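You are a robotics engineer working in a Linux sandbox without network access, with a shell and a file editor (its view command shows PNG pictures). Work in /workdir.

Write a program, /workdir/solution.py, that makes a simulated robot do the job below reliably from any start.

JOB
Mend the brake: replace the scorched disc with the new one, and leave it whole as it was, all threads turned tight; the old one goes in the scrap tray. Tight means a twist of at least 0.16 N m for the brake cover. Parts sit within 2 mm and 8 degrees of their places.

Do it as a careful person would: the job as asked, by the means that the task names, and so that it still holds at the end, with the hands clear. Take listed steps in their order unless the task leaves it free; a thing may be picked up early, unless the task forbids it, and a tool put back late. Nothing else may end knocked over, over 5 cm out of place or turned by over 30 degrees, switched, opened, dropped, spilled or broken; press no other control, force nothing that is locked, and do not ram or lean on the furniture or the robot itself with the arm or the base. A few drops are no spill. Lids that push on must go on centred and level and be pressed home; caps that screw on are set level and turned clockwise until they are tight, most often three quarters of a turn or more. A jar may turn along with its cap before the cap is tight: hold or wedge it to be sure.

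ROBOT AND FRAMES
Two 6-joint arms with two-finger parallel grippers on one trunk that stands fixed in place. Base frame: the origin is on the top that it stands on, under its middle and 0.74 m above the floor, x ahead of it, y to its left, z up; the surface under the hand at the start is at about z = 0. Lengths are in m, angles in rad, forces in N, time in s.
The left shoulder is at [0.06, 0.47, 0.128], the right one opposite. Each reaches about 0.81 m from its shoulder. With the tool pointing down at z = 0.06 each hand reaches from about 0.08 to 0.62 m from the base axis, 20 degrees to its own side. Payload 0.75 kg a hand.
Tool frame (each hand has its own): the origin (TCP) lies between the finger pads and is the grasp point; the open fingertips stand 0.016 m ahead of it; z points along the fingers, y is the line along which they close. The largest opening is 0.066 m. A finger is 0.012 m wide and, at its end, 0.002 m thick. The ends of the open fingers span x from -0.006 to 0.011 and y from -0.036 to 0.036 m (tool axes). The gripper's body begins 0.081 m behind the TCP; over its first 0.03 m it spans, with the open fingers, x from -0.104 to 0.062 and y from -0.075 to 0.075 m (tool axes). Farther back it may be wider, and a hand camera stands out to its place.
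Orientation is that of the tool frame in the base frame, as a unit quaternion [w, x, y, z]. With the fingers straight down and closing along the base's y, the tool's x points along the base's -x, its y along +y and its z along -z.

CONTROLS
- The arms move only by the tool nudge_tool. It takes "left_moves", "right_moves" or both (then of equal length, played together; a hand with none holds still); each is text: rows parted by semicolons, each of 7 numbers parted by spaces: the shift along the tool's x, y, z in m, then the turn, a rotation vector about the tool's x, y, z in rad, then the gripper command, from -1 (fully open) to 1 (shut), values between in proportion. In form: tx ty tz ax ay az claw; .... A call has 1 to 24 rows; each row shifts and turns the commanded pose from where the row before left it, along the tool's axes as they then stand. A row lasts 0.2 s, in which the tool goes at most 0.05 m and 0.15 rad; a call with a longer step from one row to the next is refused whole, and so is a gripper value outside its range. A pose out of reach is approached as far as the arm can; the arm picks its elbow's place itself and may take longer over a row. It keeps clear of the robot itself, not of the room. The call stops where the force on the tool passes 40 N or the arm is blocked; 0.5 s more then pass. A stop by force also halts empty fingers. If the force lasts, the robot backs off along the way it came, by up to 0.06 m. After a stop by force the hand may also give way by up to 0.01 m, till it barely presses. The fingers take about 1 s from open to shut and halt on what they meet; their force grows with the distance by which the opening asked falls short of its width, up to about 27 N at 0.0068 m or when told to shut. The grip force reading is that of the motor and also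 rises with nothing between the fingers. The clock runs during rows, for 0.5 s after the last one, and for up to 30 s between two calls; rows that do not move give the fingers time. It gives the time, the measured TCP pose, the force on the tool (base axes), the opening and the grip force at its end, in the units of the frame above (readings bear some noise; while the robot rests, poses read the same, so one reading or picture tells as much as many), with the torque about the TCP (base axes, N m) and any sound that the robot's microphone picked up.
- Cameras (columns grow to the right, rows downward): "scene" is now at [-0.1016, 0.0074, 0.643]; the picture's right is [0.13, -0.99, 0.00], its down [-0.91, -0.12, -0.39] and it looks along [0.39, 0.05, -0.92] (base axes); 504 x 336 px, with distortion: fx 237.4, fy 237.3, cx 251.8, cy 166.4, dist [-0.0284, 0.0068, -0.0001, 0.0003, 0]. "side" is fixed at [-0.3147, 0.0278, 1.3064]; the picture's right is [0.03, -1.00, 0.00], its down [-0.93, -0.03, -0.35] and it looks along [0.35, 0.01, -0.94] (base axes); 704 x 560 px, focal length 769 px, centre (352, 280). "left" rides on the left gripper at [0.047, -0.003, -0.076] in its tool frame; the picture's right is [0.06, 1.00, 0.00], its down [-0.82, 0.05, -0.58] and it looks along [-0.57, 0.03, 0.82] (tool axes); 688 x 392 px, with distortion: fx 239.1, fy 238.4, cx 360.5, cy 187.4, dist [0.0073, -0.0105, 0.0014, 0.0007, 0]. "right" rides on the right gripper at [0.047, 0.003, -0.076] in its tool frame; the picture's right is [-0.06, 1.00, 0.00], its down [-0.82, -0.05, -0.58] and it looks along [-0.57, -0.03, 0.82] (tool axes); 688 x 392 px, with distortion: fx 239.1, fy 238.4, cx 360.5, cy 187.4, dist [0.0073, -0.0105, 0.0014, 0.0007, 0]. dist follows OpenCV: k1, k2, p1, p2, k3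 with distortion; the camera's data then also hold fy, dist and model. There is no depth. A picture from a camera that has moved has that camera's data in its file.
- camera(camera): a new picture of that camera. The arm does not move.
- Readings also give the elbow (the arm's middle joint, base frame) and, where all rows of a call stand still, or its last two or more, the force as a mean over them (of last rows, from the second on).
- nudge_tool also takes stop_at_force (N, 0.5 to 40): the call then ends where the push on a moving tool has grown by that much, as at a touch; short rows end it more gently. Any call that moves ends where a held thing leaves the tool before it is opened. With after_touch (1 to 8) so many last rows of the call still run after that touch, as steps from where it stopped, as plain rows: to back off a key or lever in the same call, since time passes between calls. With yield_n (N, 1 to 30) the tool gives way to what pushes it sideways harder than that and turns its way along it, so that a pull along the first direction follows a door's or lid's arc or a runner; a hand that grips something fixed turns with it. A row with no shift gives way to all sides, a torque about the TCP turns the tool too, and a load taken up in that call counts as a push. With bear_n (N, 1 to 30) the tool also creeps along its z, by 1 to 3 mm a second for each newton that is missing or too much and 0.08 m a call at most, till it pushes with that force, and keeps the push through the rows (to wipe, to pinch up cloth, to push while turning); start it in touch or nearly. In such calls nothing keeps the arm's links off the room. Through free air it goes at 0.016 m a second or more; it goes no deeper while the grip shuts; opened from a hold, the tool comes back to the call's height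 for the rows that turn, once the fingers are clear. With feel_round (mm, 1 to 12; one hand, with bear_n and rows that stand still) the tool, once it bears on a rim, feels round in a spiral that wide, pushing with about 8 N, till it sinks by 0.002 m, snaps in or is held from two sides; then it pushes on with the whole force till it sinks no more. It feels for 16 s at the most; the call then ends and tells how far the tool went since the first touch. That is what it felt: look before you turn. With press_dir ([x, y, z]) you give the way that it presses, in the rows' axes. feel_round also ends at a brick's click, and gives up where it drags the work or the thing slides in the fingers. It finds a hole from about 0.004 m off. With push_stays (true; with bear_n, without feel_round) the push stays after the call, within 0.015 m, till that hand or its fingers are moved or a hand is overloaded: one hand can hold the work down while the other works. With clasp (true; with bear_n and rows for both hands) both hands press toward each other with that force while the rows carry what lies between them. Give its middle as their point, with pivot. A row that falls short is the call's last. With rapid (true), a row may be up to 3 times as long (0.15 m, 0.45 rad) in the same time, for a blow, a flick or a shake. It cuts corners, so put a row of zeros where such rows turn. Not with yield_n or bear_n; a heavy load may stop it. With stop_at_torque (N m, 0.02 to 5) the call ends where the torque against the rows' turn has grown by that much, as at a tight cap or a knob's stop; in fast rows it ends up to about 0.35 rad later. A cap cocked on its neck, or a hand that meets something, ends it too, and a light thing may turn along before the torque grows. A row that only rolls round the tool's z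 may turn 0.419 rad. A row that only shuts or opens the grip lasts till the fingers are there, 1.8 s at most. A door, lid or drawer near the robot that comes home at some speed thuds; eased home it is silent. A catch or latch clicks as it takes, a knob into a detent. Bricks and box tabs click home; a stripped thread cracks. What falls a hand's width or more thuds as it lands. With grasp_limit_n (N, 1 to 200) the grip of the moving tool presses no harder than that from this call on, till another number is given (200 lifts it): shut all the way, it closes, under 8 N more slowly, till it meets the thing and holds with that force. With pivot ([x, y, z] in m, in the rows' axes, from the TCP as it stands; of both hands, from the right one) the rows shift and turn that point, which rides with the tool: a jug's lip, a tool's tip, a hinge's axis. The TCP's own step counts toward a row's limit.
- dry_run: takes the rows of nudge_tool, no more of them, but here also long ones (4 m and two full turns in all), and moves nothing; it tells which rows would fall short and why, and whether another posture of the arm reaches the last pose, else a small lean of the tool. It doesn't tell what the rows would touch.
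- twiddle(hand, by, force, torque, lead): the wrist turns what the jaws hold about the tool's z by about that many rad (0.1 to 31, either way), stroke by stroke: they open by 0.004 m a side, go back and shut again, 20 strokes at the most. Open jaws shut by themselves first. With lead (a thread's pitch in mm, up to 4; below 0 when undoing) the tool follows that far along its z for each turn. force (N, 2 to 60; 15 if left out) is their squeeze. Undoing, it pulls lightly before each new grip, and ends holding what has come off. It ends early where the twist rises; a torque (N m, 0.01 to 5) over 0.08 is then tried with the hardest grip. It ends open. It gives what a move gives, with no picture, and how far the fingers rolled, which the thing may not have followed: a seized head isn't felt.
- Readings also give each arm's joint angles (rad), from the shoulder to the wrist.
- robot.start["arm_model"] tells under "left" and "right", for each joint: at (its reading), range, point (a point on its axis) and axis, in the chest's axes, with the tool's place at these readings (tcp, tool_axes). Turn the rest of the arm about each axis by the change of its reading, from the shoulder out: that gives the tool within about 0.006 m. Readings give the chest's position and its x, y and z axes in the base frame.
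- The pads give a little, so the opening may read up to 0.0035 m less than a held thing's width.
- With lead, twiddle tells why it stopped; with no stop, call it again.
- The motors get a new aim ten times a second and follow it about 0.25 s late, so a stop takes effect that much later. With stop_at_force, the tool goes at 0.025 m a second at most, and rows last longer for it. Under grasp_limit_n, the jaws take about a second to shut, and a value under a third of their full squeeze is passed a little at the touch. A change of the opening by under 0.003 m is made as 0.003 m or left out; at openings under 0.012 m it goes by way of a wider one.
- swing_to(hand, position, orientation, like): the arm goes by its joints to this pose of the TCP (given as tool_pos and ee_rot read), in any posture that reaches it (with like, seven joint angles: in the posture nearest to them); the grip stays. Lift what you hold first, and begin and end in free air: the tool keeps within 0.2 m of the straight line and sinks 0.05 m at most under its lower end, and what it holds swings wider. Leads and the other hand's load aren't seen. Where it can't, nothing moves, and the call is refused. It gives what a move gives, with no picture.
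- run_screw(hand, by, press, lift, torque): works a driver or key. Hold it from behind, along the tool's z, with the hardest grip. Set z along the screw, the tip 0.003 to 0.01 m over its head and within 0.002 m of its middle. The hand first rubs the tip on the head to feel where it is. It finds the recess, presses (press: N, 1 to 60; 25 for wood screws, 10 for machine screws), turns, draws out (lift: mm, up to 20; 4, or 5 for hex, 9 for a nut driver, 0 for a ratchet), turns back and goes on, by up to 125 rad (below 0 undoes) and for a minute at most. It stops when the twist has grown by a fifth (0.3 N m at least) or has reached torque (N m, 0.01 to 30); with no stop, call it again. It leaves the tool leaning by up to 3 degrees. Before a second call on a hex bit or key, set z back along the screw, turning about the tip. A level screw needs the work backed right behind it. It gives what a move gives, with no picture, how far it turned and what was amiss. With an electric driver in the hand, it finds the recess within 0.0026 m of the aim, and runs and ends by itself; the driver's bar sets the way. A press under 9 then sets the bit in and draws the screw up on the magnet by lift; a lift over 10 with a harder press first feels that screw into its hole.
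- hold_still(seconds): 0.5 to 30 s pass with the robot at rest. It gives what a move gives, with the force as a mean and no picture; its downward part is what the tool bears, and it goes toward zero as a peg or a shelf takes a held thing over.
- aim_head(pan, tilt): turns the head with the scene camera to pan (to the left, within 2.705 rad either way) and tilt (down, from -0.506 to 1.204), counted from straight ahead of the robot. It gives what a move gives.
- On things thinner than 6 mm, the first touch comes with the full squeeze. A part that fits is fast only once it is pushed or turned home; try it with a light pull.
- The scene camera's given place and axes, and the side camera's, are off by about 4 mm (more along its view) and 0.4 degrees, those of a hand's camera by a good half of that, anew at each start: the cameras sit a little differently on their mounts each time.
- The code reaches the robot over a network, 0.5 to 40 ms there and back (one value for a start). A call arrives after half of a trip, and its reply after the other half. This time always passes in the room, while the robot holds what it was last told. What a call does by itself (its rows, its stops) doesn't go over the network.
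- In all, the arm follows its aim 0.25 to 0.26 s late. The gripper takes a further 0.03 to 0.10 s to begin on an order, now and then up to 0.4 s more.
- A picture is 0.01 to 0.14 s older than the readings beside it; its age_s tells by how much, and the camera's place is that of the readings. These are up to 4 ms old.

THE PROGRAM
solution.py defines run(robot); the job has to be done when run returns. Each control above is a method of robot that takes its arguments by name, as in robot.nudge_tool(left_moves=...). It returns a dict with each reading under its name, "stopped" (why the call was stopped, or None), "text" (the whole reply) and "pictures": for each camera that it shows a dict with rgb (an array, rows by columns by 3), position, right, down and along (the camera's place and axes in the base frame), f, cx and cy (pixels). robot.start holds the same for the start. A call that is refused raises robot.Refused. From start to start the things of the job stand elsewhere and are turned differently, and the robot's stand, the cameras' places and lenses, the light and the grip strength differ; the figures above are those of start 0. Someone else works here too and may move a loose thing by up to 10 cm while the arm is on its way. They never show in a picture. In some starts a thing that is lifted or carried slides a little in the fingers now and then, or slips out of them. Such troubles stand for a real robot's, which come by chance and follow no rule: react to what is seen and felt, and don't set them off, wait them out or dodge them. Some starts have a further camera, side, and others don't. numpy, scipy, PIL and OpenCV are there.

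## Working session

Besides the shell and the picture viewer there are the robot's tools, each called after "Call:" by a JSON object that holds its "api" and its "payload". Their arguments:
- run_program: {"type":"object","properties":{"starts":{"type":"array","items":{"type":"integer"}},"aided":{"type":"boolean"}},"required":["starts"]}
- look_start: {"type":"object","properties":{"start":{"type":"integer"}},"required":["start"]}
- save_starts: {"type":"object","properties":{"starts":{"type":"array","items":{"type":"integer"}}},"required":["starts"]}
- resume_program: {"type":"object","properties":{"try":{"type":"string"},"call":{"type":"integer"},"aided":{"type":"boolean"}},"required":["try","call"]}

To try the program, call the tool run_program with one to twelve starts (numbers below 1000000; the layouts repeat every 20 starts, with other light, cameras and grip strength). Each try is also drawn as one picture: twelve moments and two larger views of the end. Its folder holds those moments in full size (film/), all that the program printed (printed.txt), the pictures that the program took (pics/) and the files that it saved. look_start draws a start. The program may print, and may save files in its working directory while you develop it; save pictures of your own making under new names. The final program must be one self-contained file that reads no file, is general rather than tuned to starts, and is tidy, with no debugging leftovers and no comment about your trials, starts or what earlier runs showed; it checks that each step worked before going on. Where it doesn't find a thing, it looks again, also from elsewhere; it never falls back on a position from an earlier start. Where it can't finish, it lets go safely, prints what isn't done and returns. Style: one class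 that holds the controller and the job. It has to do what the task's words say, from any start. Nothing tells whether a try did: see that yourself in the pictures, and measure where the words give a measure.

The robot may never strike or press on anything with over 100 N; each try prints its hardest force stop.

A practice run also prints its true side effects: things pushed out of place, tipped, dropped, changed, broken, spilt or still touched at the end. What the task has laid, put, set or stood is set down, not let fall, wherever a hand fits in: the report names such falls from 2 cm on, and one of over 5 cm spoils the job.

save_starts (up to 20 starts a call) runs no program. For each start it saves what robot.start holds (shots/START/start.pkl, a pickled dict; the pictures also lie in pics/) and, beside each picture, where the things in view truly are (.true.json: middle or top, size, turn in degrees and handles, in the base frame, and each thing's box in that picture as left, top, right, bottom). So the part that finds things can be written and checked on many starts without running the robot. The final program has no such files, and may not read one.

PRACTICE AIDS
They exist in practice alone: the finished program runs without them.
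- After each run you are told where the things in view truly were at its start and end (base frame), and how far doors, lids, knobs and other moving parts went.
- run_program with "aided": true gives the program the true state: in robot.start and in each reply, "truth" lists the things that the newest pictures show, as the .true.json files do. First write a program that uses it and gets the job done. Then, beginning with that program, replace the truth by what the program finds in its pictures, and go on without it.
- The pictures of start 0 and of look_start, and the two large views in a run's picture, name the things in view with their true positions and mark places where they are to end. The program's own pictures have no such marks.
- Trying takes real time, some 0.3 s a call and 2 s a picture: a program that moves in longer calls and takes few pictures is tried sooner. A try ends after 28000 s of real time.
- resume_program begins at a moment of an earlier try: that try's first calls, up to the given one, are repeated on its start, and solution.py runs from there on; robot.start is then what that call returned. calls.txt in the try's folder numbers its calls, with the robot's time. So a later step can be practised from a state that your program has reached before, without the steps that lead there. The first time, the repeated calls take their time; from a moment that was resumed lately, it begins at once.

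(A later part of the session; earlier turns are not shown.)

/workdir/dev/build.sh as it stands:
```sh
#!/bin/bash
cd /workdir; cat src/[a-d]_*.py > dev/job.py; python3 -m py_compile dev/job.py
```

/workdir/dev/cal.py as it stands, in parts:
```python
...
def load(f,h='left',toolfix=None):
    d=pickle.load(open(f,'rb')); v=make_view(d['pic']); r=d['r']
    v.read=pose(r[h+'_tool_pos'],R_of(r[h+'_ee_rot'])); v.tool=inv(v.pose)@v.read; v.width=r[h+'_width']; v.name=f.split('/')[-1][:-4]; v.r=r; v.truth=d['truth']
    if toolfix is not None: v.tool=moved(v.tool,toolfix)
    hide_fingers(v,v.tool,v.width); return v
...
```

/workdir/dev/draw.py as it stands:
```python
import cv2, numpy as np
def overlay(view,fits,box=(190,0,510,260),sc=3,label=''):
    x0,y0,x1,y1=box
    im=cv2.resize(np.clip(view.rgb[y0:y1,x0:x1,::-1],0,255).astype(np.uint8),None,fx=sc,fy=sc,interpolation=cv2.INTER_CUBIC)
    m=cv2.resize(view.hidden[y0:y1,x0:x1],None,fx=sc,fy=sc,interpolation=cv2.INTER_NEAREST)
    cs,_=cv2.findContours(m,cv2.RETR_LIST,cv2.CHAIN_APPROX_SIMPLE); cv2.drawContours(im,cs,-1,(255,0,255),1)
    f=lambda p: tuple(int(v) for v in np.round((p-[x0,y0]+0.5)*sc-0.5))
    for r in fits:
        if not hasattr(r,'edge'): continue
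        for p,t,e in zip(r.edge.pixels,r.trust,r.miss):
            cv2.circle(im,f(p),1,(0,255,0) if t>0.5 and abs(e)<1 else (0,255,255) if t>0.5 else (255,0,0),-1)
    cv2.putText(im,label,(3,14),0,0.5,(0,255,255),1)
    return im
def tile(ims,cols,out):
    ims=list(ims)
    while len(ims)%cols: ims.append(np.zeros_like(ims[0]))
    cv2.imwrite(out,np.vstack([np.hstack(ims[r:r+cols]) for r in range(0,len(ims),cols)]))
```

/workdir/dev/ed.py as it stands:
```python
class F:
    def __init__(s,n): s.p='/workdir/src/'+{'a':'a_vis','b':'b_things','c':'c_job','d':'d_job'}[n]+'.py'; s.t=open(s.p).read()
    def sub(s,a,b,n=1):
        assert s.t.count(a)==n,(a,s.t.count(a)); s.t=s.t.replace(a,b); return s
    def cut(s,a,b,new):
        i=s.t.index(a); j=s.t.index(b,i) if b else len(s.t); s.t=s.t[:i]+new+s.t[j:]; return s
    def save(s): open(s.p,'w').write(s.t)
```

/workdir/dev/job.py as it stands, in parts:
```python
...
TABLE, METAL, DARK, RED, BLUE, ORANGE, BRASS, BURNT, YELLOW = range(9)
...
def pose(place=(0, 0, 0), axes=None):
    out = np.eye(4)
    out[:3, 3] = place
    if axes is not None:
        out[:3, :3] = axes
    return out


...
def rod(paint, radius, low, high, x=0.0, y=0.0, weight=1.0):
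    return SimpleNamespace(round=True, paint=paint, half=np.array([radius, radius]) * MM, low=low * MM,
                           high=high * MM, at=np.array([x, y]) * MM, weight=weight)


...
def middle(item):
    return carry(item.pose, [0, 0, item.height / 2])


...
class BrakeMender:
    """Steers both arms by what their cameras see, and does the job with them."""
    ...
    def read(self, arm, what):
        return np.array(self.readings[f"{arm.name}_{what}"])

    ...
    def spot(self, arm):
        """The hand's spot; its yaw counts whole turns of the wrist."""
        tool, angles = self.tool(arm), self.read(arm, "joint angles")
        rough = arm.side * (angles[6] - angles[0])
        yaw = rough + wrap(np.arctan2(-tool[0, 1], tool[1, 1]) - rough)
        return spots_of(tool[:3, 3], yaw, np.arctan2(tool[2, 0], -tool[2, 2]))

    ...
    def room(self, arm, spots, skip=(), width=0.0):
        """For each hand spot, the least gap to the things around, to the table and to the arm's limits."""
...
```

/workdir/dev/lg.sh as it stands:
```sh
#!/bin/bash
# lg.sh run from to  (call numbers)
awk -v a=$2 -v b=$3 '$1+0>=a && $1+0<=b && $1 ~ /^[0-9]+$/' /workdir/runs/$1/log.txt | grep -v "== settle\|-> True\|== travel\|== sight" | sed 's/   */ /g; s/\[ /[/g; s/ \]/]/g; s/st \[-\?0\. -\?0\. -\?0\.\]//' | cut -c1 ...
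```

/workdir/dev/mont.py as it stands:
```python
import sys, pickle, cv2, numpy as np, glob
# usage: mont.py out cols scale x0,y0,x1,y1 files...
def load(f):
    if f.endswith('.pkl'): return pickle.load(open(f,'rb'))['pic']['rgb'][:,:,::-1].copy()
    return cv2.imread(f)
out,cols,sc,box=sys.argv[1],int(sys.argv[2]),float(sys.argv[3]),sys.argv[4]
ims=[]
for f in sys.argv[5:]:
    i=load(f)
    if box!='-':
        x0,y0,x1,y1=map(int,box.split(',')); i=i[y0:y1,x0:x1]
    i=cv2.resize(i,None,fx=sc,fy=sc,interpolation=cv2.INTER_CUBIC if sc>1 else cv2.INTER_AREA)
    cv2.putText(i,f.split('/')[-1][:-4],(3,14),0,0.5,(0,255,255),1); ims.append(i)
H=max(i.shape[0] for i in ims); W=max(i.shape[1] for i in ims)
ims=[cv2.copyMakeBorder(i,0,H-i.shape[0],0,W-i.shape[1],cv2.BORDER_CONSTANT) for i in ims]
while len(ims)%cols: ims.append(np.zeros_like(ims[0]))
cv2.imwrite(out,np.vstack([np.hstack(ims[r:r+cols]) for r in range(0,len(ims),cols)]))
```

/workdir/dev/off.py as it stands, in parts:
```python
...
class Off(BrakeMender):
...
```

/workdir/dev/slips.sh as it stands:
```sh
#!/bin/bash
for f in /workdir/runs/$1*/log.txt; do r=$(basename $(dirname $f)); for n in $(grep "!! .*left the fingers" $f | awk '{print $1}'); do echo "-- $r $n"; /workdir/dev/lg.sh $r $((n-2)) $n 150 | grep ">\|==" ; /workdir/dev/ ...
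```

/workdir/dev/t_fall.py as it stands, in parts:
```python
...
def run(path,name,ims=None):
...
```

View /workdir/v/m.png

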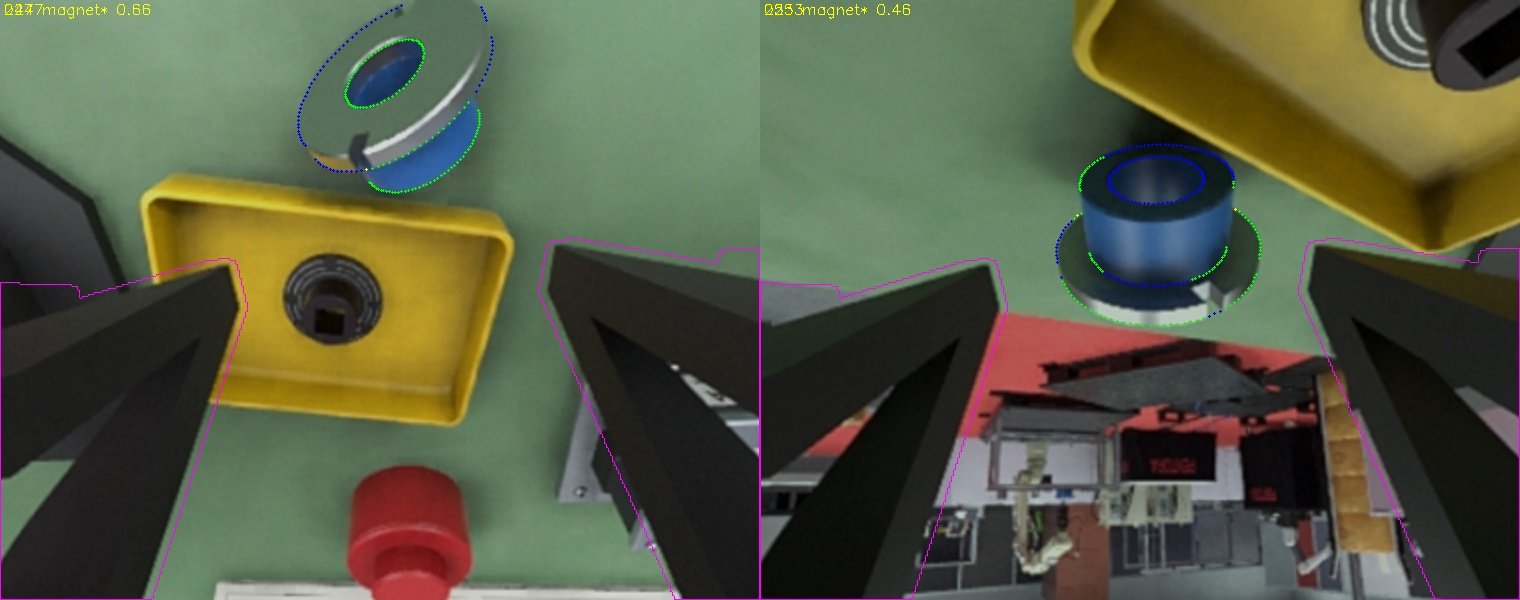

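```bash
cd /workdir; python3 - <<'E'
import pickle,glob
for f in sorted(glob.glob('runs/026_start55/o/0[12]*.pkl'))[-22:]:
    import sys; sys.path.insert(0,'dev')
    d=pickle.load(open(f,'rb')); t=d['truth']
    print(f[-8:-4],[ (k[:11],[round(1000*x) for x in t[k]['centre']]) for k in ('scrap tray','brake magnet') if k in t])
E
dev/slips.sh 02[06] | cut -c1-150 | grep -v "==" | head -60
```

```text
0162 [('scrap tray', [80, -239, 14]), ('brake magne', [-33, -161, 14])]
0174 [('scrap tray', [80, -239, 14]), ('brake magne', [-33, -161, 14])]
0178 [('scrap tray', [80, -239, 14]), ('brake magne', [-33, -161, 14])]
0180 [('scrap tray', [80, -239, 14]), ('brake magne', [-33, -161, 14])]
0183 [('scrap tray', [80, -239, 14]), ('brake magne', [-33, -161, 14])]
0187 [('scrap tray', [80, -239, 14]), ('brake magne', [-33, -161, 14])]
0190 [('scrap tray', [80, -239, 14]), ('brake magne', [-33, -161, 14])]
0193 [('scrap tray', [80, -239, 14]), ('brake magne', [-33, -161, 14])]
0204 [('scrap tray', [80, -239, 14]), ('brake magne', [-33, -161, 14])]
0212 [('scrap tray', [80, -239, 14]), ('brake magne', [-33, -161, 14])]
0217 [('scrap tray', [80, -239, 14]), ('brake magne', [-33, -161, 14])]
0222 [('scrap tray', [80, -239, 14]), ('brake magne', [-33, -161, 14])]
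0225 [('scrap tray', [80, -239, 14]), ('brake magne', [-33, -161, 14])]
0229 [('scrap tray', [80, -239, 14]), ('brake magne', [-32, -163, 37])]
0237 [('scrap tray', [70, -274, 14]), ('brake magne', [-10, -238, 26])]
0238 [('scrap tray', [70, -274, 14]), ('brake magne', [-10, -238, 26])]
0241 [('scrap tray', [70, -274, 14]), ('brake magne', [-10, -238, 26])]
0244 [('scrap tray', [70, -274, 14]), ('brake magne', [-10, -238, 26])]
0247 [('scrap tray', [70, -274, 14]), ('brake magne', [-10, -238, 26])]
0253 [('scrap tray', [70, -274, 14]), ('brake magne', [-10, -238, 26])]
0259 [('scrap tray', [70, -274, 14]), ('brake magne', [-10, -238, 26])]
0262 [('scrap tray', [70, -274, 14]), ('brake magne', [-10, -238, 26])]
-- 026_start52 161
 159 > l 4 [-27.3 117.7 46.9] tilt[0.2 0.2] yaw -76.8 F [-0.9 -0.1 -4.5] Mz 0.04 w 23.6  T(131 187 37 y-137.0 t1) 
 161 > l 5 [-12.2 59.6 147.5] tilt[-0.3 0.] yaw -53.1 F [0.4 -0.9 0.5] Mz -0.03 w 0.0  stopped in row 5 (left hand): the held thing left the tool; the
 170 fit new disc s24 0.87 n170 [12.2 131.2 1.3] tilt[0.2 0.2] yaw -23.5 T(168 199 11 y-24.0 t0)
-- 026_start55 106
 104 > r 3 [-0.3 -0.2 97.4] tilt[0.1 0.4] yaw -0.1 F [1.3 1.8 -5.7] Mz 0.01 w 43.5  T(155 -80 84 y-90.0 t0) 
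 105 > r 2 [0.1 -0.9 108.9] tilt[-0.1 0.1] yaw -0.0 F [0.1 1.1 -7.] Mz 0.06 w 43.5 st [0.1 0.6 3.4] T(155 -81 95 y-90.0 t0) 
 106 > r 2 [0.4 1.8 120.5] tilt[-0.2 -0.7] yaw -0.0 F [1. 0.9 -1.7] Mz 0.01 w 22.1  stopped in row 2 (right hand): the held thing left the tool; the c
 113 fit magnet s9 0.79 n217 [0.1 -0.2 64.5] tilt[0.1 0.] yaw 0.6 T(155 -80 79 y-90.0 t0)
-- 026_start55 231
 230 > r 8 [-36.9 -43.1 156.6] tilt[0.5 -1.] yaw -0.1 F [-1.1 -3.7 -5.] Mz -0.10 w 43.5 st [0.3 2.3 3.7] T(118 -123 144 y-91.0 t1) 
 231 > r 4 [0.4 2.5 131.] tilt[-0.2 -0.6] yaw 0.9 F [-0.5 0.5 0.2] Mz 0.00 w 0.0  stopped in row 4 (right hand): the held thing left the tool; the com
 238 fit magnet s9 0.14 n34 [-0.5 -0.2 60.8] tilt[-0. -0.] yaw 0.7 T(-10 -238 26 y103.0 t116)
```

```bash
cd /workdir; grep -n "!!\|fallen\|plan \|parking\|RIGHTED" runs/025_start44/log.txt | sed 's/   */ /g' | cut -c1-150 | head -48
```

```text
8: 6 plan left new disc table [ 205.9 184.6 23. ] [ 5.4 0. ] cost 0.00 w24 room 41 True
9: 6 plan right new disc table [ 204.6 181.7 22.5] [ 65.4 -30. ] cost 3.36 w24 room 42 False
11: 6 plan left new disc table [ 205.9 184.6 23. ] [ 5.4 0. ] cost 0.00 w24 room 41 True
23: 9 plan left new disc table [ 197.9 128.2 23. ] [ 31.6 0. ] cost 0.03 w24 room 31 True
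32: 11 plan left new disc table [ 196.7 124.1 23. ] [ 31.2 0. ] cost 0.07 w24 room 27 True
42: 13 plan left new disc table [ 197.5 125. 23. ] [ 32. 0.] cost 0.06 w24 room 28 True
51: 18 parking [ 200. 180. 21.6] [ 0. 0.] room 35
67: 29 fallen new disc of 5: 1.00 n55 lean 179 low 0.1 mid [ 151.2 218.2 10.3] T(159 212 11 y72.0 t180)
71: 29 plan left new disc askew [ 153.3 218.2 27.6] [ 0.1 10. ] cost 3.04 w44 room 46 False
72: 29 plan right new disc askew [ 149.2 214.5 26.9] [ 60.1 -40. ] cost 3.58 w44 room 45 False
74: 29 plan left new disc askew [ 153.3 218.2 27.6] [ 0.1 10. ] cost 3.04 w44 room 46 False
80: 33 fallen new disc of 6: 1.00 n163 lean 179 low 1.7 mid [ 153.3 218.7 11.9] T(159 212 11 y72.0 t180)
82: 33 plan left new disc askew [ 155.4 218.8 29.2] [ 0.1 10. ] cost 3.03 w44 room 47 False
88: 36 fallen new disc of 6: 1.00 n160 lean 179 low 2.1 mid [ 153.9 219.8 12.3] T(159 212 11 y72.0 t180)
90: 36 plan left new disc askew [ 156.1 219.9 29.6] [ 0.1 10. ] cost 3.03 w44 room 48 False
101: 41 parking [ 180. 120. 25.8] [ 0. -49.6] room 31
124: 56 fallen new disc of 9: 0.93 n139 lean 120 low -2.9 mid [ 196.8 122.2 13.5] T(183 94 16 y78.0 t121)
127: 56 plan left new disc askew [ 203.4 122.1 20.5] [-181.1 -40. ] cost 7.09 w24 room 35 False
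128: 56 plan right new disc askew [ 196.6 122.2 20.3] [ -1.1 -30. ] cost 32.69 w24 room 22 False
130: 56 plan left new disc askew [ 203.4 122.1 20.5] [-181.1 -40. ] cost 7.09 w24 room 35 False
137: 61 fallen new disc of 9: 0.88 n152 lean 119 low -9.7 mid [ 200.2 111.2 7.1] T(183 94 16 y78.0 t121)
139: 61 plan left new disc askew [ 206.8 111. 14.1] [-181.5 -40. ] cost 7.86 w24 room 23 False
150: 69 fallen new disc of 38: 0.79 n72 lean 120 low 4.0 mid [ 195.1 88.7 20.4] T(183 94 16 y78.0 t121)
152: 69 plan left new disc askew [ 201.7 88.5 27.4] [-181.7 -40. ] cost 10.92 w24 room 9 False
157: 72 fallen new disc of 51: 0.79 n123 lean 119 low 1.5 mid [ 191.4 85.7 18.3] T(183 94 16 y78.0 t121)
159: 72 plan left new disc askew [ 201.6 84.7 22.9] [-6.1 30. ] cost 12.98 w24 room 4 False
166: 77 fallen new disc of 5: 0.99 n102 lean 120 low 1.3 mid [ 187.5 89.6 17.9] T(183 94 16 y78.0 t121)
168: 77 plan left new disc askew [ 197.5 88.4 22.4] [-6.8 30. ] cost 12.00 w24 room 6 False
182: 88 fallen new disc of 5: 0.91 n79 lean 120 low 2.1 mid [ 187.9 89.3 18.5] T(183 94 16 y78.0 t121)
184: 88 plan left new disc askew [ 197.9 88.1 23. ] [-6.8 30. ] cost 12.09 w24 room 6 False
200: 100 !! the fingers missed the new disc
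207: 103 plan left new disc askew [ 197.9 88.1 23. ] [-6.8 30. ] cost 12.08 w24 room 6 False
208: 103 plan right new disc askew [ 195.2 88.5 25.1] [-6.8 10. ] cost 18.57 w24 room 3 False
210: 103 plan left new disc askew [ 197.9 88.1 23. ] [-6.8 30. ] cost 12.08 w24 room 6 False
216: 107 fallen new disc of 5: 0.95 n108 lean 120 low 1.1 mid [ 188.4 87.3 17.7] T(183 94 16 y78.0 t121)
218: 107 plan left new disc askew [ 198.5 86. 22.2] [-7.2 30. ] cost 13.03 w24 room 4 False
232: 118 fallen new disc of 6: 0.88 n101 lean 120 low 1.2 mid [ 188.7 86.5 17.6] T(183 94 16 y78.0 t121)
234: 118 plan left new disc askew [ 198.7 85.2 22.2] [-7.3 30. ] cost 13.42 w24 room 3 False
250: 130 !! the fingers missed the new disc
257: 133 plan left new disc askew [ 198.7 85.2 22.2] [-7.3 30. ] cost 13.41 w24 room 3 False
258: 133 plan right new disc askew [ 197.5 85.4 23.3] [-7.3 20. ] cost 19.51 w24 room -1 False
260: 133 plan left new disc askew [ 198.7 85.2 22.2] [-7.3 30. ] cost 13.41 w24 room 3 False
266: 137 fallen new disc of 5: 0.91 n110 lean 120 low 1.4 mid [ 189.5 85.4 17.9] T(183 94 16 y78.0 t121)
268: 137 plan left new disc askew [ 199.6 84.1 22.5] [-7.4 30. ] cost 13.73 w24 room 3 False
282: 148 fallen new disc of 5: 0.92 n120 lean 120 low 1.4 mid [ 189.7 85.1 17.8] T(183 94 16 y78.0 t121)
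284: 148 plan left new disc askew [ 199.8 83.8 22.4] [-7.5 30. ] cost 13.87 w24 room 3 False
300: 160 !! the fingers missed the new disc
307: 163 plan left new disc askew [ 199.8 83.8 22.4] [-7.5 30. ] cost 13.86 w24 room 3 False
```

```bash
cd /workdir; dev/lg.sh 025_start44 72 100 175 | grep -v "plan\|fit"; python3 dev/mont.py v/m.png 2 1 - runs/025_start44/o/0077.jpg runs/025_start44/o/0088.jpg
```

```text
 72 fallen new disc of 51: 0.79 n123 lean 119 low 1.5 mid [191.4 85.7 18.3] T(183 94 16 y78.0 t121)
 73 > l 8 [27. 140.2 89.2] tilt[16.5 14.6] yaw -139.4 F [4.2 -4.4 -1.1] Mz -0.09 w 47.6  
 74 > l 8 [22.3 170.2 102.5] tilt[0.3 4.7] yaw -94.3 F [2.8 -2.8 -2.1] Mz -0.03 w 47.6 st [1.2 1. 1.4] 
 75 > l 8 [18.7 150.2 95.9] tilt[5.5 -4.7] yaw -66.5 F [-2.7 5.3 -1.9] Mz 0.09 w 47.6 st [1.2 1.3 1.5] 
 76 > l 10 [19.3 148.8 94.4] tilt[5.9 -5.3] yaw -65.3 F [-3. 4.9 -0.5] Mz -0.03 w 47.6 st [6.9 -10.6 -4.9] 
 77 fallen new disc of 5: 0.99 n102 lean 120 low 1.3 mid [187.5 89.6 17.9] T(183 94 16 y78.0 t121)
 78 > l 12 [20.3 148.7 94.6] tilt[5.9 -5.3] yaw -65.1 F [-2.8 3.9 -0.3] Mz -0.05 w 47.6  
 79 > l 12 [21.5 149.2 93.2] tilt[6.5 -5.2] yaw -64.5 F [-2.4 4. 0.] Mz 0.00 w 47.6  
 80 > l 12 [21.6 149.1 93.3] tilt[6.5 -5.2] yaw -64.5 F [-2.3 4.8 -0.3] Mz -0.03 w 47.6  
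 81 > l 12 [22.6 149.8 91.6] tilt[7. -5.6] yaw -64.1 F [-3.3 4.6 -0.8] Mz -0.08 w 47.6  
 82 > l 11 [23.4 149.5 90.5] tilt[7.6 -5.6] yaw -63.7 F [-3.1 5.4 -1.2] Mz -0.06 w 47.6  
 83 > l 11 [24.6 150.6 89.9] tilt[8.1 -5.6] yaw -63.2 F [-3.3 4.9 -0.5] Mz -0.03 w 47.6  
 84 > l 11 [24.6 150.5 89.7] tilt[8.2 -5.7] yaw -63.2 F [-3.6 4.3 0.7] Mz -0.07 w 47.6  
 85 > l 11 [25.2 150.5 88.9] tilt[8.7 -5.7] yaw -62.9 F [-2.9 5.4 -0.5] Mz -0.06 w 47.6  
 86 > l 11 [26. 151.3 88.1] tilt[9.3 -5.6] yaw -62.3 F [-4.6 5.1 -1.3] Mz -0.06 w 47.6  
 87 > l 11 [26.1 151. 87.5] tilt[9.4 -5.6] yaw -62.3 F [-4. 6.1 -0.4] Mz -0.05 w 47.6  
 87 -> False
 88 fallen new disc of 5: 0.91 n79 lean 120 low 2.1 mid [187.9 89.3 18.5] T(183 94 16 y78.0 t121)
 88 == close_on left new disc t=110
 89 > l 15 [27.5 151.3 86.8] tilt[10. -5.5] yaw -61.9 F [-3.2 3.9 1.] Mz -0.06 w 47.6  
 90 > l 15 [28. 151.2 86.2] tilt[10.3 -5.4] yaw -61.6 F [-2.8 4.1 0.] Mz -0.07 w 47.6  
 91 > l 15 [28. 151.1 85.7] tilt[10.5 -5.3] yaw -61.5 F [-2.9 3.7 0.3] Mz -0.07 w 47.6  
 92 > l 15 [28.3 150.9 85.1] tilt[10.9 -5.1] yaw -61.1 F [-2.7 3.3 0.3] Mz -0.09 w 47.6  
 93 > l 15 [29.3 151.4 84.8] tilt[11.1 -5.] yaw -60.9 F [-2.2 2.8 0.8] Mz 0.00 w 47.6  
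 94 > l 15 [29.8 151.5 83.9] tilt[11.4 -4.9] yaw -60.6 F [-2. 1.6 1.6] Mz 0.02 w 47.6  
 95 > l 15 [29. 151.9 82.3] tilt[11.8 -5.3] yaw -60.5 F [-2.2 3.7 -0.4] Mz -0.02 w 47.6  
 96 > l 15 [29.6 152.1 82.] tilt[11.7 -5.2] yaw -60.5 F [-3. 3.8 0.] Mz -0.03 w 47.6  
 97 > l 15 [30.3 152.2 81.3] tilt[12.1 -5.] yaw -60.2 F [-1.9 1.8 0.4] Mz -0.01 w 47.6  
 98 > l 15 [29.8 152.7 80.] tilt[12.5 -5.3] yaw -60.1 F [-3.1 4.8 -0.5] Mz -0.02 w 47.6  
 98 -> False
 99 > l 1 [30.5 152.9 80.] tilt[12.5 -5.2] yaw -60.1 F [-2.4 3.6 -0.1] Mz -0.01 w 0.0  
 100 > l 1 [30.7 152.7 80.] tilt[12.5 -5.2] yaw -60.0 F [-2.2 2.8 0.4] Mz -0.04 w 47.6  
 100 !! the fingers missed the new disc
 100 SETBACK the fingers missed the new disc
 100 == recover t=120
```

View /workdir/v/m.png

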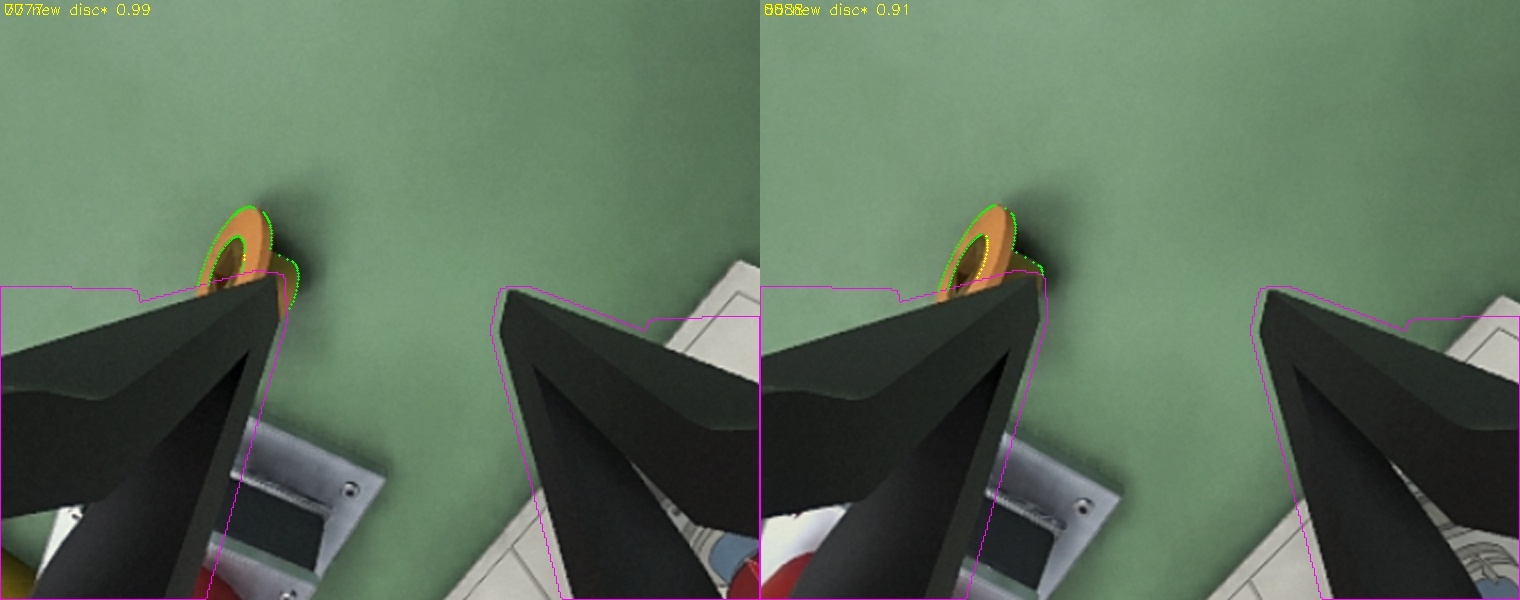

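```bash
cd /workdir; python3 - <<'E'
import pickle,sys
sys.path.insert(0,'dev')
from off import *
np.set_printoptions(precision=3)
for n in (69,72,77,88,107,118):
    o=Off('runs/025_start44/o/%04d.pkl'%n); a=o.arms[0]; r=o.readings
    o.fixtures=BrakeMender(type('R',(),{'start':pickle.load(open(glob.glob('shots/*/start.pkl')[0],'rb'))})).fixtures
    sp=o.spot(a)
    print(n,r['left_joint angles'],r['left_ft_torque'],r['left_wrist_force'],sp[:3],np.degrees(sp[3:]),'room',o.room(a,sp[None],[o.new_disc]),'play',a.play)
print(o.leaflet.pose, o.brake.pose[:3,3])
E
sed -n 73,80p runs/025_start44/calls.txt | cut -c1-400; awk '$1>=73 && $1<=79' runs/025_start44/joints.txt; tail -5 runs/025_start44/printed.txt
```

```text
69 [0.867, 0.62, 0.0, 1.503, -2.606, -1.59, 0.689] [0.08, 0.06, 0.04] [4.3, -5.7, -2.4] [ 0.226  0.111  0.035] [-181.574  -39.916] room [ 0.022] play [ 0.003 -0.011  0.007  0.     0.     0.002]
72 [0.878, 0.635, 0.0, 1.311, -2.594, -1.731, 0.796] [0.05, 0.05, 0.03] [1.2, 0.0, 3.0] [ 0.239  0.087  0.078] [-181.246  -39.558] room [ 0.03] play [ 0.001  0.011  0.007 -0.002  0.001 -0.002]
77 [1.063, 0.291, 0.0, 1.644, -3.04, -1.382, 3.053] [-0.12, 0.05, -0.03] [-3.0, 4.9, -0.5] [ 0.226  0.121  0.094] [-63.961   7.342] room [ 0.045] play [-0.003  0.011 -0.007  0.002 -0.001  0.002]
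88 [1.023, 0.328, 0.0, 1.623, -2.997, -1.41, 3.058] [-0.02, -0.06, -0.05] [-4.0, 6.1, -0.4] [ 0.233  0.124  0.087] [-60.417   9.504] room [ 0.034] play [ 0.001  0.011 -0.007  0.002 -0.001  0.002]
107 [0.979, 0.325, 0.0, 1.576, -2.958, -1.482, 3.06] [0.02, 0.09, 0.02] [0.5, -0.7, -1.9] [ 0.242  0.127  0.104] [-57.562  10.521] room [ 0.051] play [ 0.003  0.011 -0.007  0.002 -0.001  0.002]
118 [0.953, 0.332, 0.0, 1.571, -2.927, -1.484, 3.061] [0.07, -0.01, 0.02] [-1.9, 1.9, 1.1] [ 0.247  0.128  0.104] [-55.578  10.696] room [ 0.048] play [ 0.003  0.011 -0.006  0.002 -0.001  0.002]
[[ 0.899  0.009  0.438  0.336]
 [-0.008  1.    -0.004 -0.03 ]
 [-0.438  0.     0.899  0.   ]
 [ 0.     0.     0.     1.   ]] [ 0.21  -0.028  0.   ]
73 98.0 s nudge_tool
74 100.1 s nudge_tool
75 101.6 s nudge_tool
76 102.4 s nudge_tool
77 102.4 s camera
78 103.5 s nudge_tool
79 104.3 s nudge_tool
80 105.0 s nudge_tool
73 l travel 1.26 11.0 7.0 -1.5 1.0 -1.5 14.01 -423.47 484.98 -78.21 549.59 653.33 13.16 -397.4 486.46 -69.51 552.97 628.99
74 l travel 2.11 -11.0 5.52 -1.5 -1.0 1.5 133.74 -125.68 61.16 -368.7 27.42 1065.01 137.48 -131.59 69.55 -371.01 29.09 1075.67
75 l travel -1.62 -5.09 -2.87 0.81 -1.0 -1.5 41.44 299.43 -347.75 -13.86 -341.54 813.61 32.97 171.93 -210.06 -5.54 -221.53 530.59
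76 l travel 3.0 11.0 -7.0 -1.5 -1.0 1.5 -118.92 299.47 -305.28 330.37 -261.34 887.43 0.1 14.78 -15.24 0.09 -13.84 21.41
78 l settle -3.0 11.0 -7.0 1.5 -1.0 1.5 -83.75 277.23 -174.03 334.21 -142.19 833.7 -2.14 1.42 -2.86 0.01 -1.46 2.47
79 l settle -1.25 11.0 -7.0 1.5 -1.0 1.5 -83.35 275.8 -171.17 334.19 -140.73 831.23 -7.75 4.6 -0.78 8.83 -0.79 1.38
calls 707 real 509
```

```bash
cd /workdir; awk '$1>=54 && $1<=61 {print $1,$2,$3,"want",$10,$11,$12,$13,$14,$15,"got",$16,$17,$18,$19,$20,$21}' runs/025_start44/joints.txt; dev/lg.sh 025_start44 54 61 120 | grep ">"; grep -c . runs/025_start4[36]/log.txt; grep -n "!!\|fallen\|plan \|parking\|RIGHTED" runs/025_start46/log.txt | sed 's/   */ /g' | cut -c1-140 | grep -v "plan" | head -40
```

```text
55 l park want 65.83 -44.39 -25.34 56.48 76.0 -24.93 got 67.19 -40.0 -26.34 55.56 82.52 -25.22
58 l travel want -870.34 -436.36 417.52 -1081.09 -1741.15 -734.89 got -485.5 -483.01 491.45 -193.47 -1121.71 -1047.18
59 l travel want -533.73 610.94 -963.73 -1592.35 -1844.56 -537.17 got -13.01 -1.12 3.11 192.62 -21.07 -216.16
60 l travel want -427.85 825.75 -1107.88 -1739.65 -1719.43 -281.1 got -1.64 0.64 -0.01 37.98 -4.38 -42.59
 54 > l 1 [-47.7 150.3 39.7] tilt[-44.1 1.4] yaw -0.3 F [0.2 0.5 -3.5] Mz -0.01 w 65.5 st [-0.7 -4.1 2.7] 
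 55 > l 3 [-70.9 151.4 60.] tilt[-44.2 1.3] yaw -0.4 F [-0.4 1.3 -3.] Mz -0.09 w 65.5 st [-1. -3.8 2.7] 
 57 > l 1 [-71.3 150.6 60.7] tilt[-44.2 1.5] yaw -0.3 F [0.6 0.1 -3.2] Mz 0.00 w 47.6 st [-1.5 -4.4 2.2] 
 58 > l 14 [-37.4 169. 85.3] tilt[-17.2 38.3] yaw -66.2 F [-0.1 -4.6 -1.4] Mz 0.06 w 47.6 st [1.3 -4.9 5.2] 
 59 > l 17 [-37.5 169.5 84.9] tilt[-16.5 38.6] yaw -67.5 F [1.1 -5.4 -0.6] Mz 0.07 w 47.6 st [1.4 -4.9 5.3] 
 60 > l 17 [-37.7 169.2 84.9] tilt[-16.3 38.7] yaw -67.8 F [0.5 -4.1 -0.3] Mz 0.05 w 47.6 st [1.5 -4.9 5.3] 
runs/025_start43/log.txt:400
runs/025_start46/log.txt:674
52: 21 parking [ 120. 220. 22.3] [ 0. 0.] room 35
68: 32 fallen new disc of 5: 1.00 n161 lean 180 low 0.0 mid [ 108.4 192.7 10.2] T(98 185 11 y77.0 t180)
81: 36 fallen new disc of 6: 0.95 n150 lean 179 low 1.7 mid [ 108.4 191.6 11.9] T(98 185 11 y77.0 t180)
88: 38 fallen new disc of 10: 0.93 n142 lean 179 low 1.4 mid [ 107.7 191.9 11.7] T(98 185 11 y77.0 t180)
100: 42 parking [ 140. 180. 24.7] [ 0. -49.9] room 30
123: 57 fallen new disc of 1: 0.92 n138 lean 120 low 6.7 mid [ 155. 180.9 23.1] T(146 181 16 y-95.0 t121)
135: 61 fallen new disc of 5: 0.90 n153 lean 122 low -0.4 mid [ 149.2 191.7 15.6] T(146 181 16 y-95.0 t121)
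143: 64 fallen new disc of 5: 0.91 n156 lean 122 low -0.6 mid [ 149. 191.1 15.4] T(146 181 16 y-95.0 t121)
156: 69 parking [ 140. 180. 38.6] [ 0. -50.] room 35
176: 81 fallen new disc of 14: 0.79 n147 lean 3 low 6.4 mid [ 142.2 177.4 17.3] T(133 178 11 y-75.0 t0)
179: 81 RIGHTED new disc 5 T(133 178 11 y-75.0 t0)
318: 156 parking [ 20. 220. 67.8] [ 0. 0.] room 35
335: 168 fallen cover of 24: 0.91 n103 lean 89 low 2.3 mid [ 60.9 240.2 39.7] T(62 240 37 y91.0 t90)
350: 174 fallen cover of 17: 0.93 n84 lean 89 low 4.9 mid [ 66.1 232.9 42.3] T(62 240 37 y91.0 t90)
357: 176 fallen cover of 9: 0.94 n102 lean 89 low 5.4 mid [ 65. 234. 42.6] T(62 240 37 y91.0 t90)
370: 181 parking [ 20. 160. 69.5] [ 0. -50.] room 35
393: 196 fallen cover of 13: 0.48 n59 lean 1 low -2.7 mid [ 61. 155.2 29.1] T(28 164 32 y-99.0 t0)
401: 199 fallen cover of 16: 1.00 n96 lean 0 low 0.1 mid [ 29.6 162.8 31.8] T(28 164 32 y-99.0 t0)
405: 199 RIGHTED cover 4 T(28 164 32 y-99.0 t0)
433: 213 parking [ 200. 280. 25.1] [ 0. 0.] room 35
450: 225 fallen magnet of 4: 0.92 n64 lean 179 low 0.0 mid [ 229.9 301.1 13.8] T(231 300 14 y-177.0 t180)
463: 229 fallen magnet of 5: 0.91 n144 lean 179 low 1.7 mid [ 229.7 299.5 15.4] T(231 300 14 y-177.0 t180)
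471: 232 fallen magnet of 5: 0.90 n111 lean 179 low 2.2 mid [ 229.4 298.9 16. ] T(231 300 14 y-177.0 t180)
486: 239 parking [ 280. 280. 37.7] [ 0. -50.] room 35
508: 253 fallen magnet of 25: 0.75 n115 lean 115 low 5.7 mid [ 289.6 303.8 31.8] T(286 311 25 y-38.0 t115)
521: 258 fallen magnet none T(286 311 25 y-38.0 t115)
523: 258 !! the magnet isn't where it was
536: 265 fallen magnet of 24: 0.66 n142 lean 115 low -0.9 mid [ 278.9 311.3 25.2] T(286 311 25 y-38.0 t115)
551: 271 fallen magnet of 25: 0.58 n123 lean 116 low 5.3 mid [ 277.9 310. 31.1] T(286 311 25 y-38.0 t115)
559: 274 fallen magnet of 25: 0.39 n84 lean 119 low 2.1 mid [ 275.4 310.7 27.8] T(286 311 25 y-38.0 t115)
561: 274 !! the magnet isn't where it was
574: 281 fallen magnet of 24: 0.70 n139 lean 115 low 0.5 mid [ 279.9 310.8 26.6] T(286 311 25 y-38.0 t115)
587: 285 fallen magnet of 25: 0.57 n121 lean 116 low 5.5 mid [ 277.8 310. 31.2] T(286 311 25 y-38.0 t115)
595: 288 fallen magnet of 13: 0.42 n90 lean 119 low 2.0 mid [ 275.8 310.8 27.7] T(286 311 25 y-38.0 t115)
597: 288 !! the magnet isn't where it was
610: 295 fallen magnet of 24: 0.70 n139 lean 115 low 0.9 mid [ 280. 310.9 26.9] T(286 311 25 y-38.0 t115)
623: 299 fallen magnet of 37: 0.58 n122 lean 116 low 5.4 mid [ 277.9 310.1 31.1] T(286 311 25 y-38.0 t115)
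630: 301 fallen magnet of 25: 0.41 n88 lean 119 low 1.8 mid [ 275.5 310.7 27.5] T(286 311 25 y-38.0 t115)
632: 301 !! the magnet isn't where it was
645: 308 fallen magnet of 25: 0.70 n138 lean 115 low 0.9 mid [ 279.8 310.7 26.9] T(286 311 25 y-38.0 t115)
```

```bash
cd /workdir; python3 - <<'E'
import sys; sys.path.insert(0,'dev')
from ed import F
F('a').sub("TABLE, METAL, DARK, RED, BLUE, ORANGE, BRASS, BURNT, YELLOW = range(9)","TABLE, METAL, DARK, RED, BLUE, ORANGE, BRASS, BURNT, YELLOW, GLOSS = range(10)"
).sub("[205, 165, 30]], float)","[205, 165, 30], [150, 157, 172]], float)"
).sub('''    """How much the picture looks like each boundary at the pixels (points x tries x 2)."""''',
'''    """How much the picture looks like each boundary at the pixels (points x tries x 2). A glossy face
    mirrors what is around it, so any change of colour counts at its rim."""'''
).sub('''    return np.where(plain[:, None], np.abs(value), value)
''','''    value = np.where(plain[:, None], np.abs(value), value)
    return np.where((edge.paints == GLOSS).any(1)[:, None], 0.3 * np.linalg.norm(step, axis=2), value)
''').save()
F('b').sub('''    coil = [rod(BLUE, 21.95, 6.4, 27.5), rod(DARK, 13.6, 27.5, 27.55, weight=0.5)]
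''','''    coil = rod(BLUE, 21.95, 6.4, 27.5)
''').sub('''[rod(METAL, 32.3, 6.35, 6.4), *coil, *slots],
             [rod(METAL, 32.3, 0.4, 6.4), *coil, rod(DARK, 13.6, 0.3, 0.35)],''',
'''[rod(METAL, 32.3, 6.35, 6.4), coil, rod(DARK, 13.6, 27.5, 27.55, weight=0.5), *slots],
             [rod(GLOSS, 32.3, 0.4, 6.4), coil, rod(GLOSS, 21.95, 27.5, 27.55),
              rod(DARK, 13.6, 27.55, 27.6, weight=0.5), rod(DARK, 13.6, 0.3, 0.35)],'''
).cut("def middle(item):","def paint_mask","").sub("load=None, grip=None, pinch=None, square=False)","load=None, grip=None, pinch=None, square=False, misses=[])").save()
F('c').sub("z, start[3:] + way[3:] * turned]","z, start[3] + way[3] * turned, 0]"
).sub('''"""Go to a hand spot by the straight or once bent path that keeps clearest of things."""''',
'''"""Go to a hand spot by the straight or once bent path that keeps clearest of things and limits."""'''
).sub('''                for lean in (0.0, np.pi, item.under.rest, 0.5, 2.6, 1.2)[:3 + 3 * by_brake]:''',
'''                for lean in (0.0, np.pi, 1.57, 2.1, 0.5, 2.6, 1.05)[:4 + 3 * by_brake]:'''
).save()
E
dev/build.sh; python3 dev/t_fall.py 'runs/024_*' 2>&1 | cut -c1-150 | awk '{n++} /BAD|NONE/{print} /magnet/&&!/BAD|NONE/{print} END{print n}'; grep -A12 "== settle" runs/026*/log.txt | grep -c "\-> False"
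```

```text
024_start43/o/0153 magnet        T116 c1 n20 1.4s -> lean 115 sc 0.79 n144 m 1.53 low   2.0 d[-2.4 -5.7  1.9] | 2nd lean 121 sc 0.25 m 0.86
024_start43/o/0155 magnet        T116 c1 n20 1.2s -> lean 114 sc 0.79 n178 m 1.57 low  -1.3 d[-2.  -5.9 -1.1] | 2nd lean  70 sc 0.42 m 0.95
024_start43/o/0158 magnet        T116 c1 n20 1.2s -> lean 115 sc 0.83 n160 m 1.60 low   0.2 d[-1.3 -6.7  0.1] | 2nd lean  70 sc 0.33 m 0.86
024_start44/o/0161 magnet        T180 c1 n20 1.3s -> lean 179 sc 0.78 n132 m 1.50 low  -6.2 d[ 8.   8.3 -6.6] | 2nd lean 153 sc 0.57 m 1.14
024_start44/o/0164 magnet        T180 c2 n40 2.1s -> lean 179 sc 0.81 n138 m 1.55 low  -4.0 d[ 8.1  7.6 -4.4] | 2nd lean 153 sc 0.60 m 1.24
024_start44/o/0168 magnet        T180 c3 n60 3.3s -> lean 179 sc 0.73 n124 m 1.46 low  -3.7 d[ 8.6  6.8 -3.9] | 2nd lean 133 sc 0.55 m 1.12
024_start46/o/0159 magnet        T180 c1 n4 0.2s -> lean 179 sc 0.89 n150 m 1.65 low  -3.2 d[ 5.2 -3.3 -3.6] | 2nd lean   0 sc 0.17 m 0.83
024_start46/o/0162 magnet        T180 c2 n8 0.4s -> lean 179 sc 0.88 n149 m 1.63 low  -2.1 d[ 3.4 -1.7 -2.4] | 2nd lean   0 sc 0.14 m 0.79
024_start46/o/0165 magnet        T180 c3 n60 3.0s -> lean 179 sc 0.83 n142 m 1.58 low  -1.2 d[ 3.5 -2.4 -1.5] | 2nd lean 150 sc 0.50 m 1.14
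024_start48/o/0178 magnet        T180 c1 n4 0.2s -> lean 179 sc 0.95 n160 m 1.72 low  -2.4 d[12.8 -8.1 -2.8] | 2nd lean   0 sc 0.17 m 0.83
024_start48/o/0181 magnet        T180 c2 n8 0.5s -> lean 179 sc 0.93 n155 m 1.68 low  -1.4 d[11.2 -6.9 -1.8] | 2nd lean   0 sc 0.19 m 0.85
024_start48/o/0185 magnet        T180 c3 n60 3.2s -> lean 179 sc 0.81 n133 m 1.54 low  -0.3 d[10.4 -7.2 -0.5] | 2nd lean 141 sc 0.50 m 1.15
024_start48/o/0217 scorched disc T  0 c1 n20 0.8s -> lean   0 sc 0.54 n 56 m 1.09 low  -8.7 d[ 8.8 -1.5 -9.2] | 2nd lean 123 sc 0.50 m 1.05 BAD
54
39
```

```bash
cd /workdir; python3 - <<'E'
import sys; sys.path.insert(0,'dev')
from t_fall import *
ims=[]
for p in ['025_start46/o/0253','025_start46/o/0258','025_start46/o/0271','025_start46/o/0274','026_start55/o/0247','026_start55/o/0253']:
    run('runs/'+p+'.pkl','magnet',ims)
run('runs/024_start48/o/0217.pkl','scorched disc',ims)
tile(ims,4,'v/m.png')
import re,glob
for f in sorted(glob.glob('runs/02[06]*/log.txt')):
    L=open(f).read().split('\n')
    for i,l in enumerate(L):
        if '== settle' in l:
            j=i+1
            while ' > ' in L[j]: j+=1
            if '-> False' in L[j]: print(f[5:16],re.sub(' +',' ',L[j-1])[:110])
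E
```

```text
025_start46/o/0253 magnet        T115 c2 n40 2.9s -> lean 115 sc 0.73 n111 m 1.43 low   5.5 d[ 3.9 -7.4  6.2] | 2nd lean  90 sc 0.39 m 1.01
025_start46/o/0258 magnet        T115 c0 n0 0.0s  NONE
025_start46/o/0271 magnet        T115 c2 n40 2.9s -> lean 133 sc 0.38 n117 m 1.10 low   3.3 d[-100.6   -4.8    3.4] | 2nd lean 135 sc 0.33 m 1.02 BAD
025_start46/o/0274 magnet        T115 c2 n40 2.5s -> lean 139 sc 0.35 n104 m 0.91 low  14.5 d[-87.3   5.   13.8] | 2nd lean  96 sc 0.32 m 0.90 BAD
026_start55/o/0247 magnet        T116 c2 n40 2.9s -> lean 115 sc 0.87 n174 m 1.64 low  -1.1 d[-6.8  1.3 -1.4] | 2nd lean 119 sc 0.30 m 0.91
026_start55/o/0253 magnet        T116 c4 n81 6.5s -> lean 118 sc 0.36 n112 m 1.07 low   3.5 d[-29.2  -1.3   3.2] | 2nd lean 124 sc 0.33 m 1.00 BAD
024_start48/o/0217 scorched disc T  0 c1 n20 1.3s -> lean   0 sc 0.54 n 56 m 1.09 low  -8.7 d[ 8.8 -1.5 -9.2] | 2nd lean 123 sc 0.50 m 1.05 BAD
026_start47  269 > l 2 [ -0.6 0.7 144. ] tilt[ 0. 0.4] yaw 0.2 F [-1.9 4.6 -1.6] Mz 0.02 w 42.8 st [ 0. 0. 0.] T(205 71 10
026_start47  280 > l 2 [ -0.9 -0.9 144.9] tilt[-0. 0.9] yaw 0.3 F [ 2.1 -3.9 -0.3] Mz -0.01 w 42.8 st [ 0. 0. 0.] T(205 69
026_start52  193 > l 2 [ -0.2 0. 100. ] tilt[ 0.1 -0. ] yaw 0.3 F [-0.1 -0.3 -3.7] Mz 0.06 w 23.8 st [ 0. 0. 0.] T(155 70 
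026_start52  271 > l 2 [ 1.1 0.7 142.9] tilt[-0.3 0.2] yaw -0.2 F [-0.7 1.2 -0.6] Mz 0.02 w 42.4 st [ 0. 0. 0.] T(155 71 1
026_start55  203 > l 3 [ 0.6 0.8 100.8] tilt[ 0.1 0.3] yaw 0.4 F [ 2.3 -9.3 -1. ] Mz 0.02 w 23.8 st [ 0. 0. 0.] T(155 -79 
026_start56  232 > r 2 [ -0.3 0.9 113. ] tilt[ 0.2 -0.1] yaw -0.3 F [ 0.3 2.3 -4.2] Mz 0.02 w 43.5 st [ 0. 0. 0.] T(155 -2
026_start59  247 > l 2 [ 1. 0.2 113.2] tilt[ 0.9 0.2] yaw 0.4 F [ 1.2 -1. -1.6] Mz -0.02 w 43.6 st [ 0. 0. 0.] T(206 20 10
026_start59  272 > l 3 [ -0.1 -0.3 115.4] tilt[ 0.8 0.4] yaw 0.3 F [-0.2 3.2 -2. ] Mz -0.02 w 43.6 st [ 0. 0. 0.] T(205 19
```

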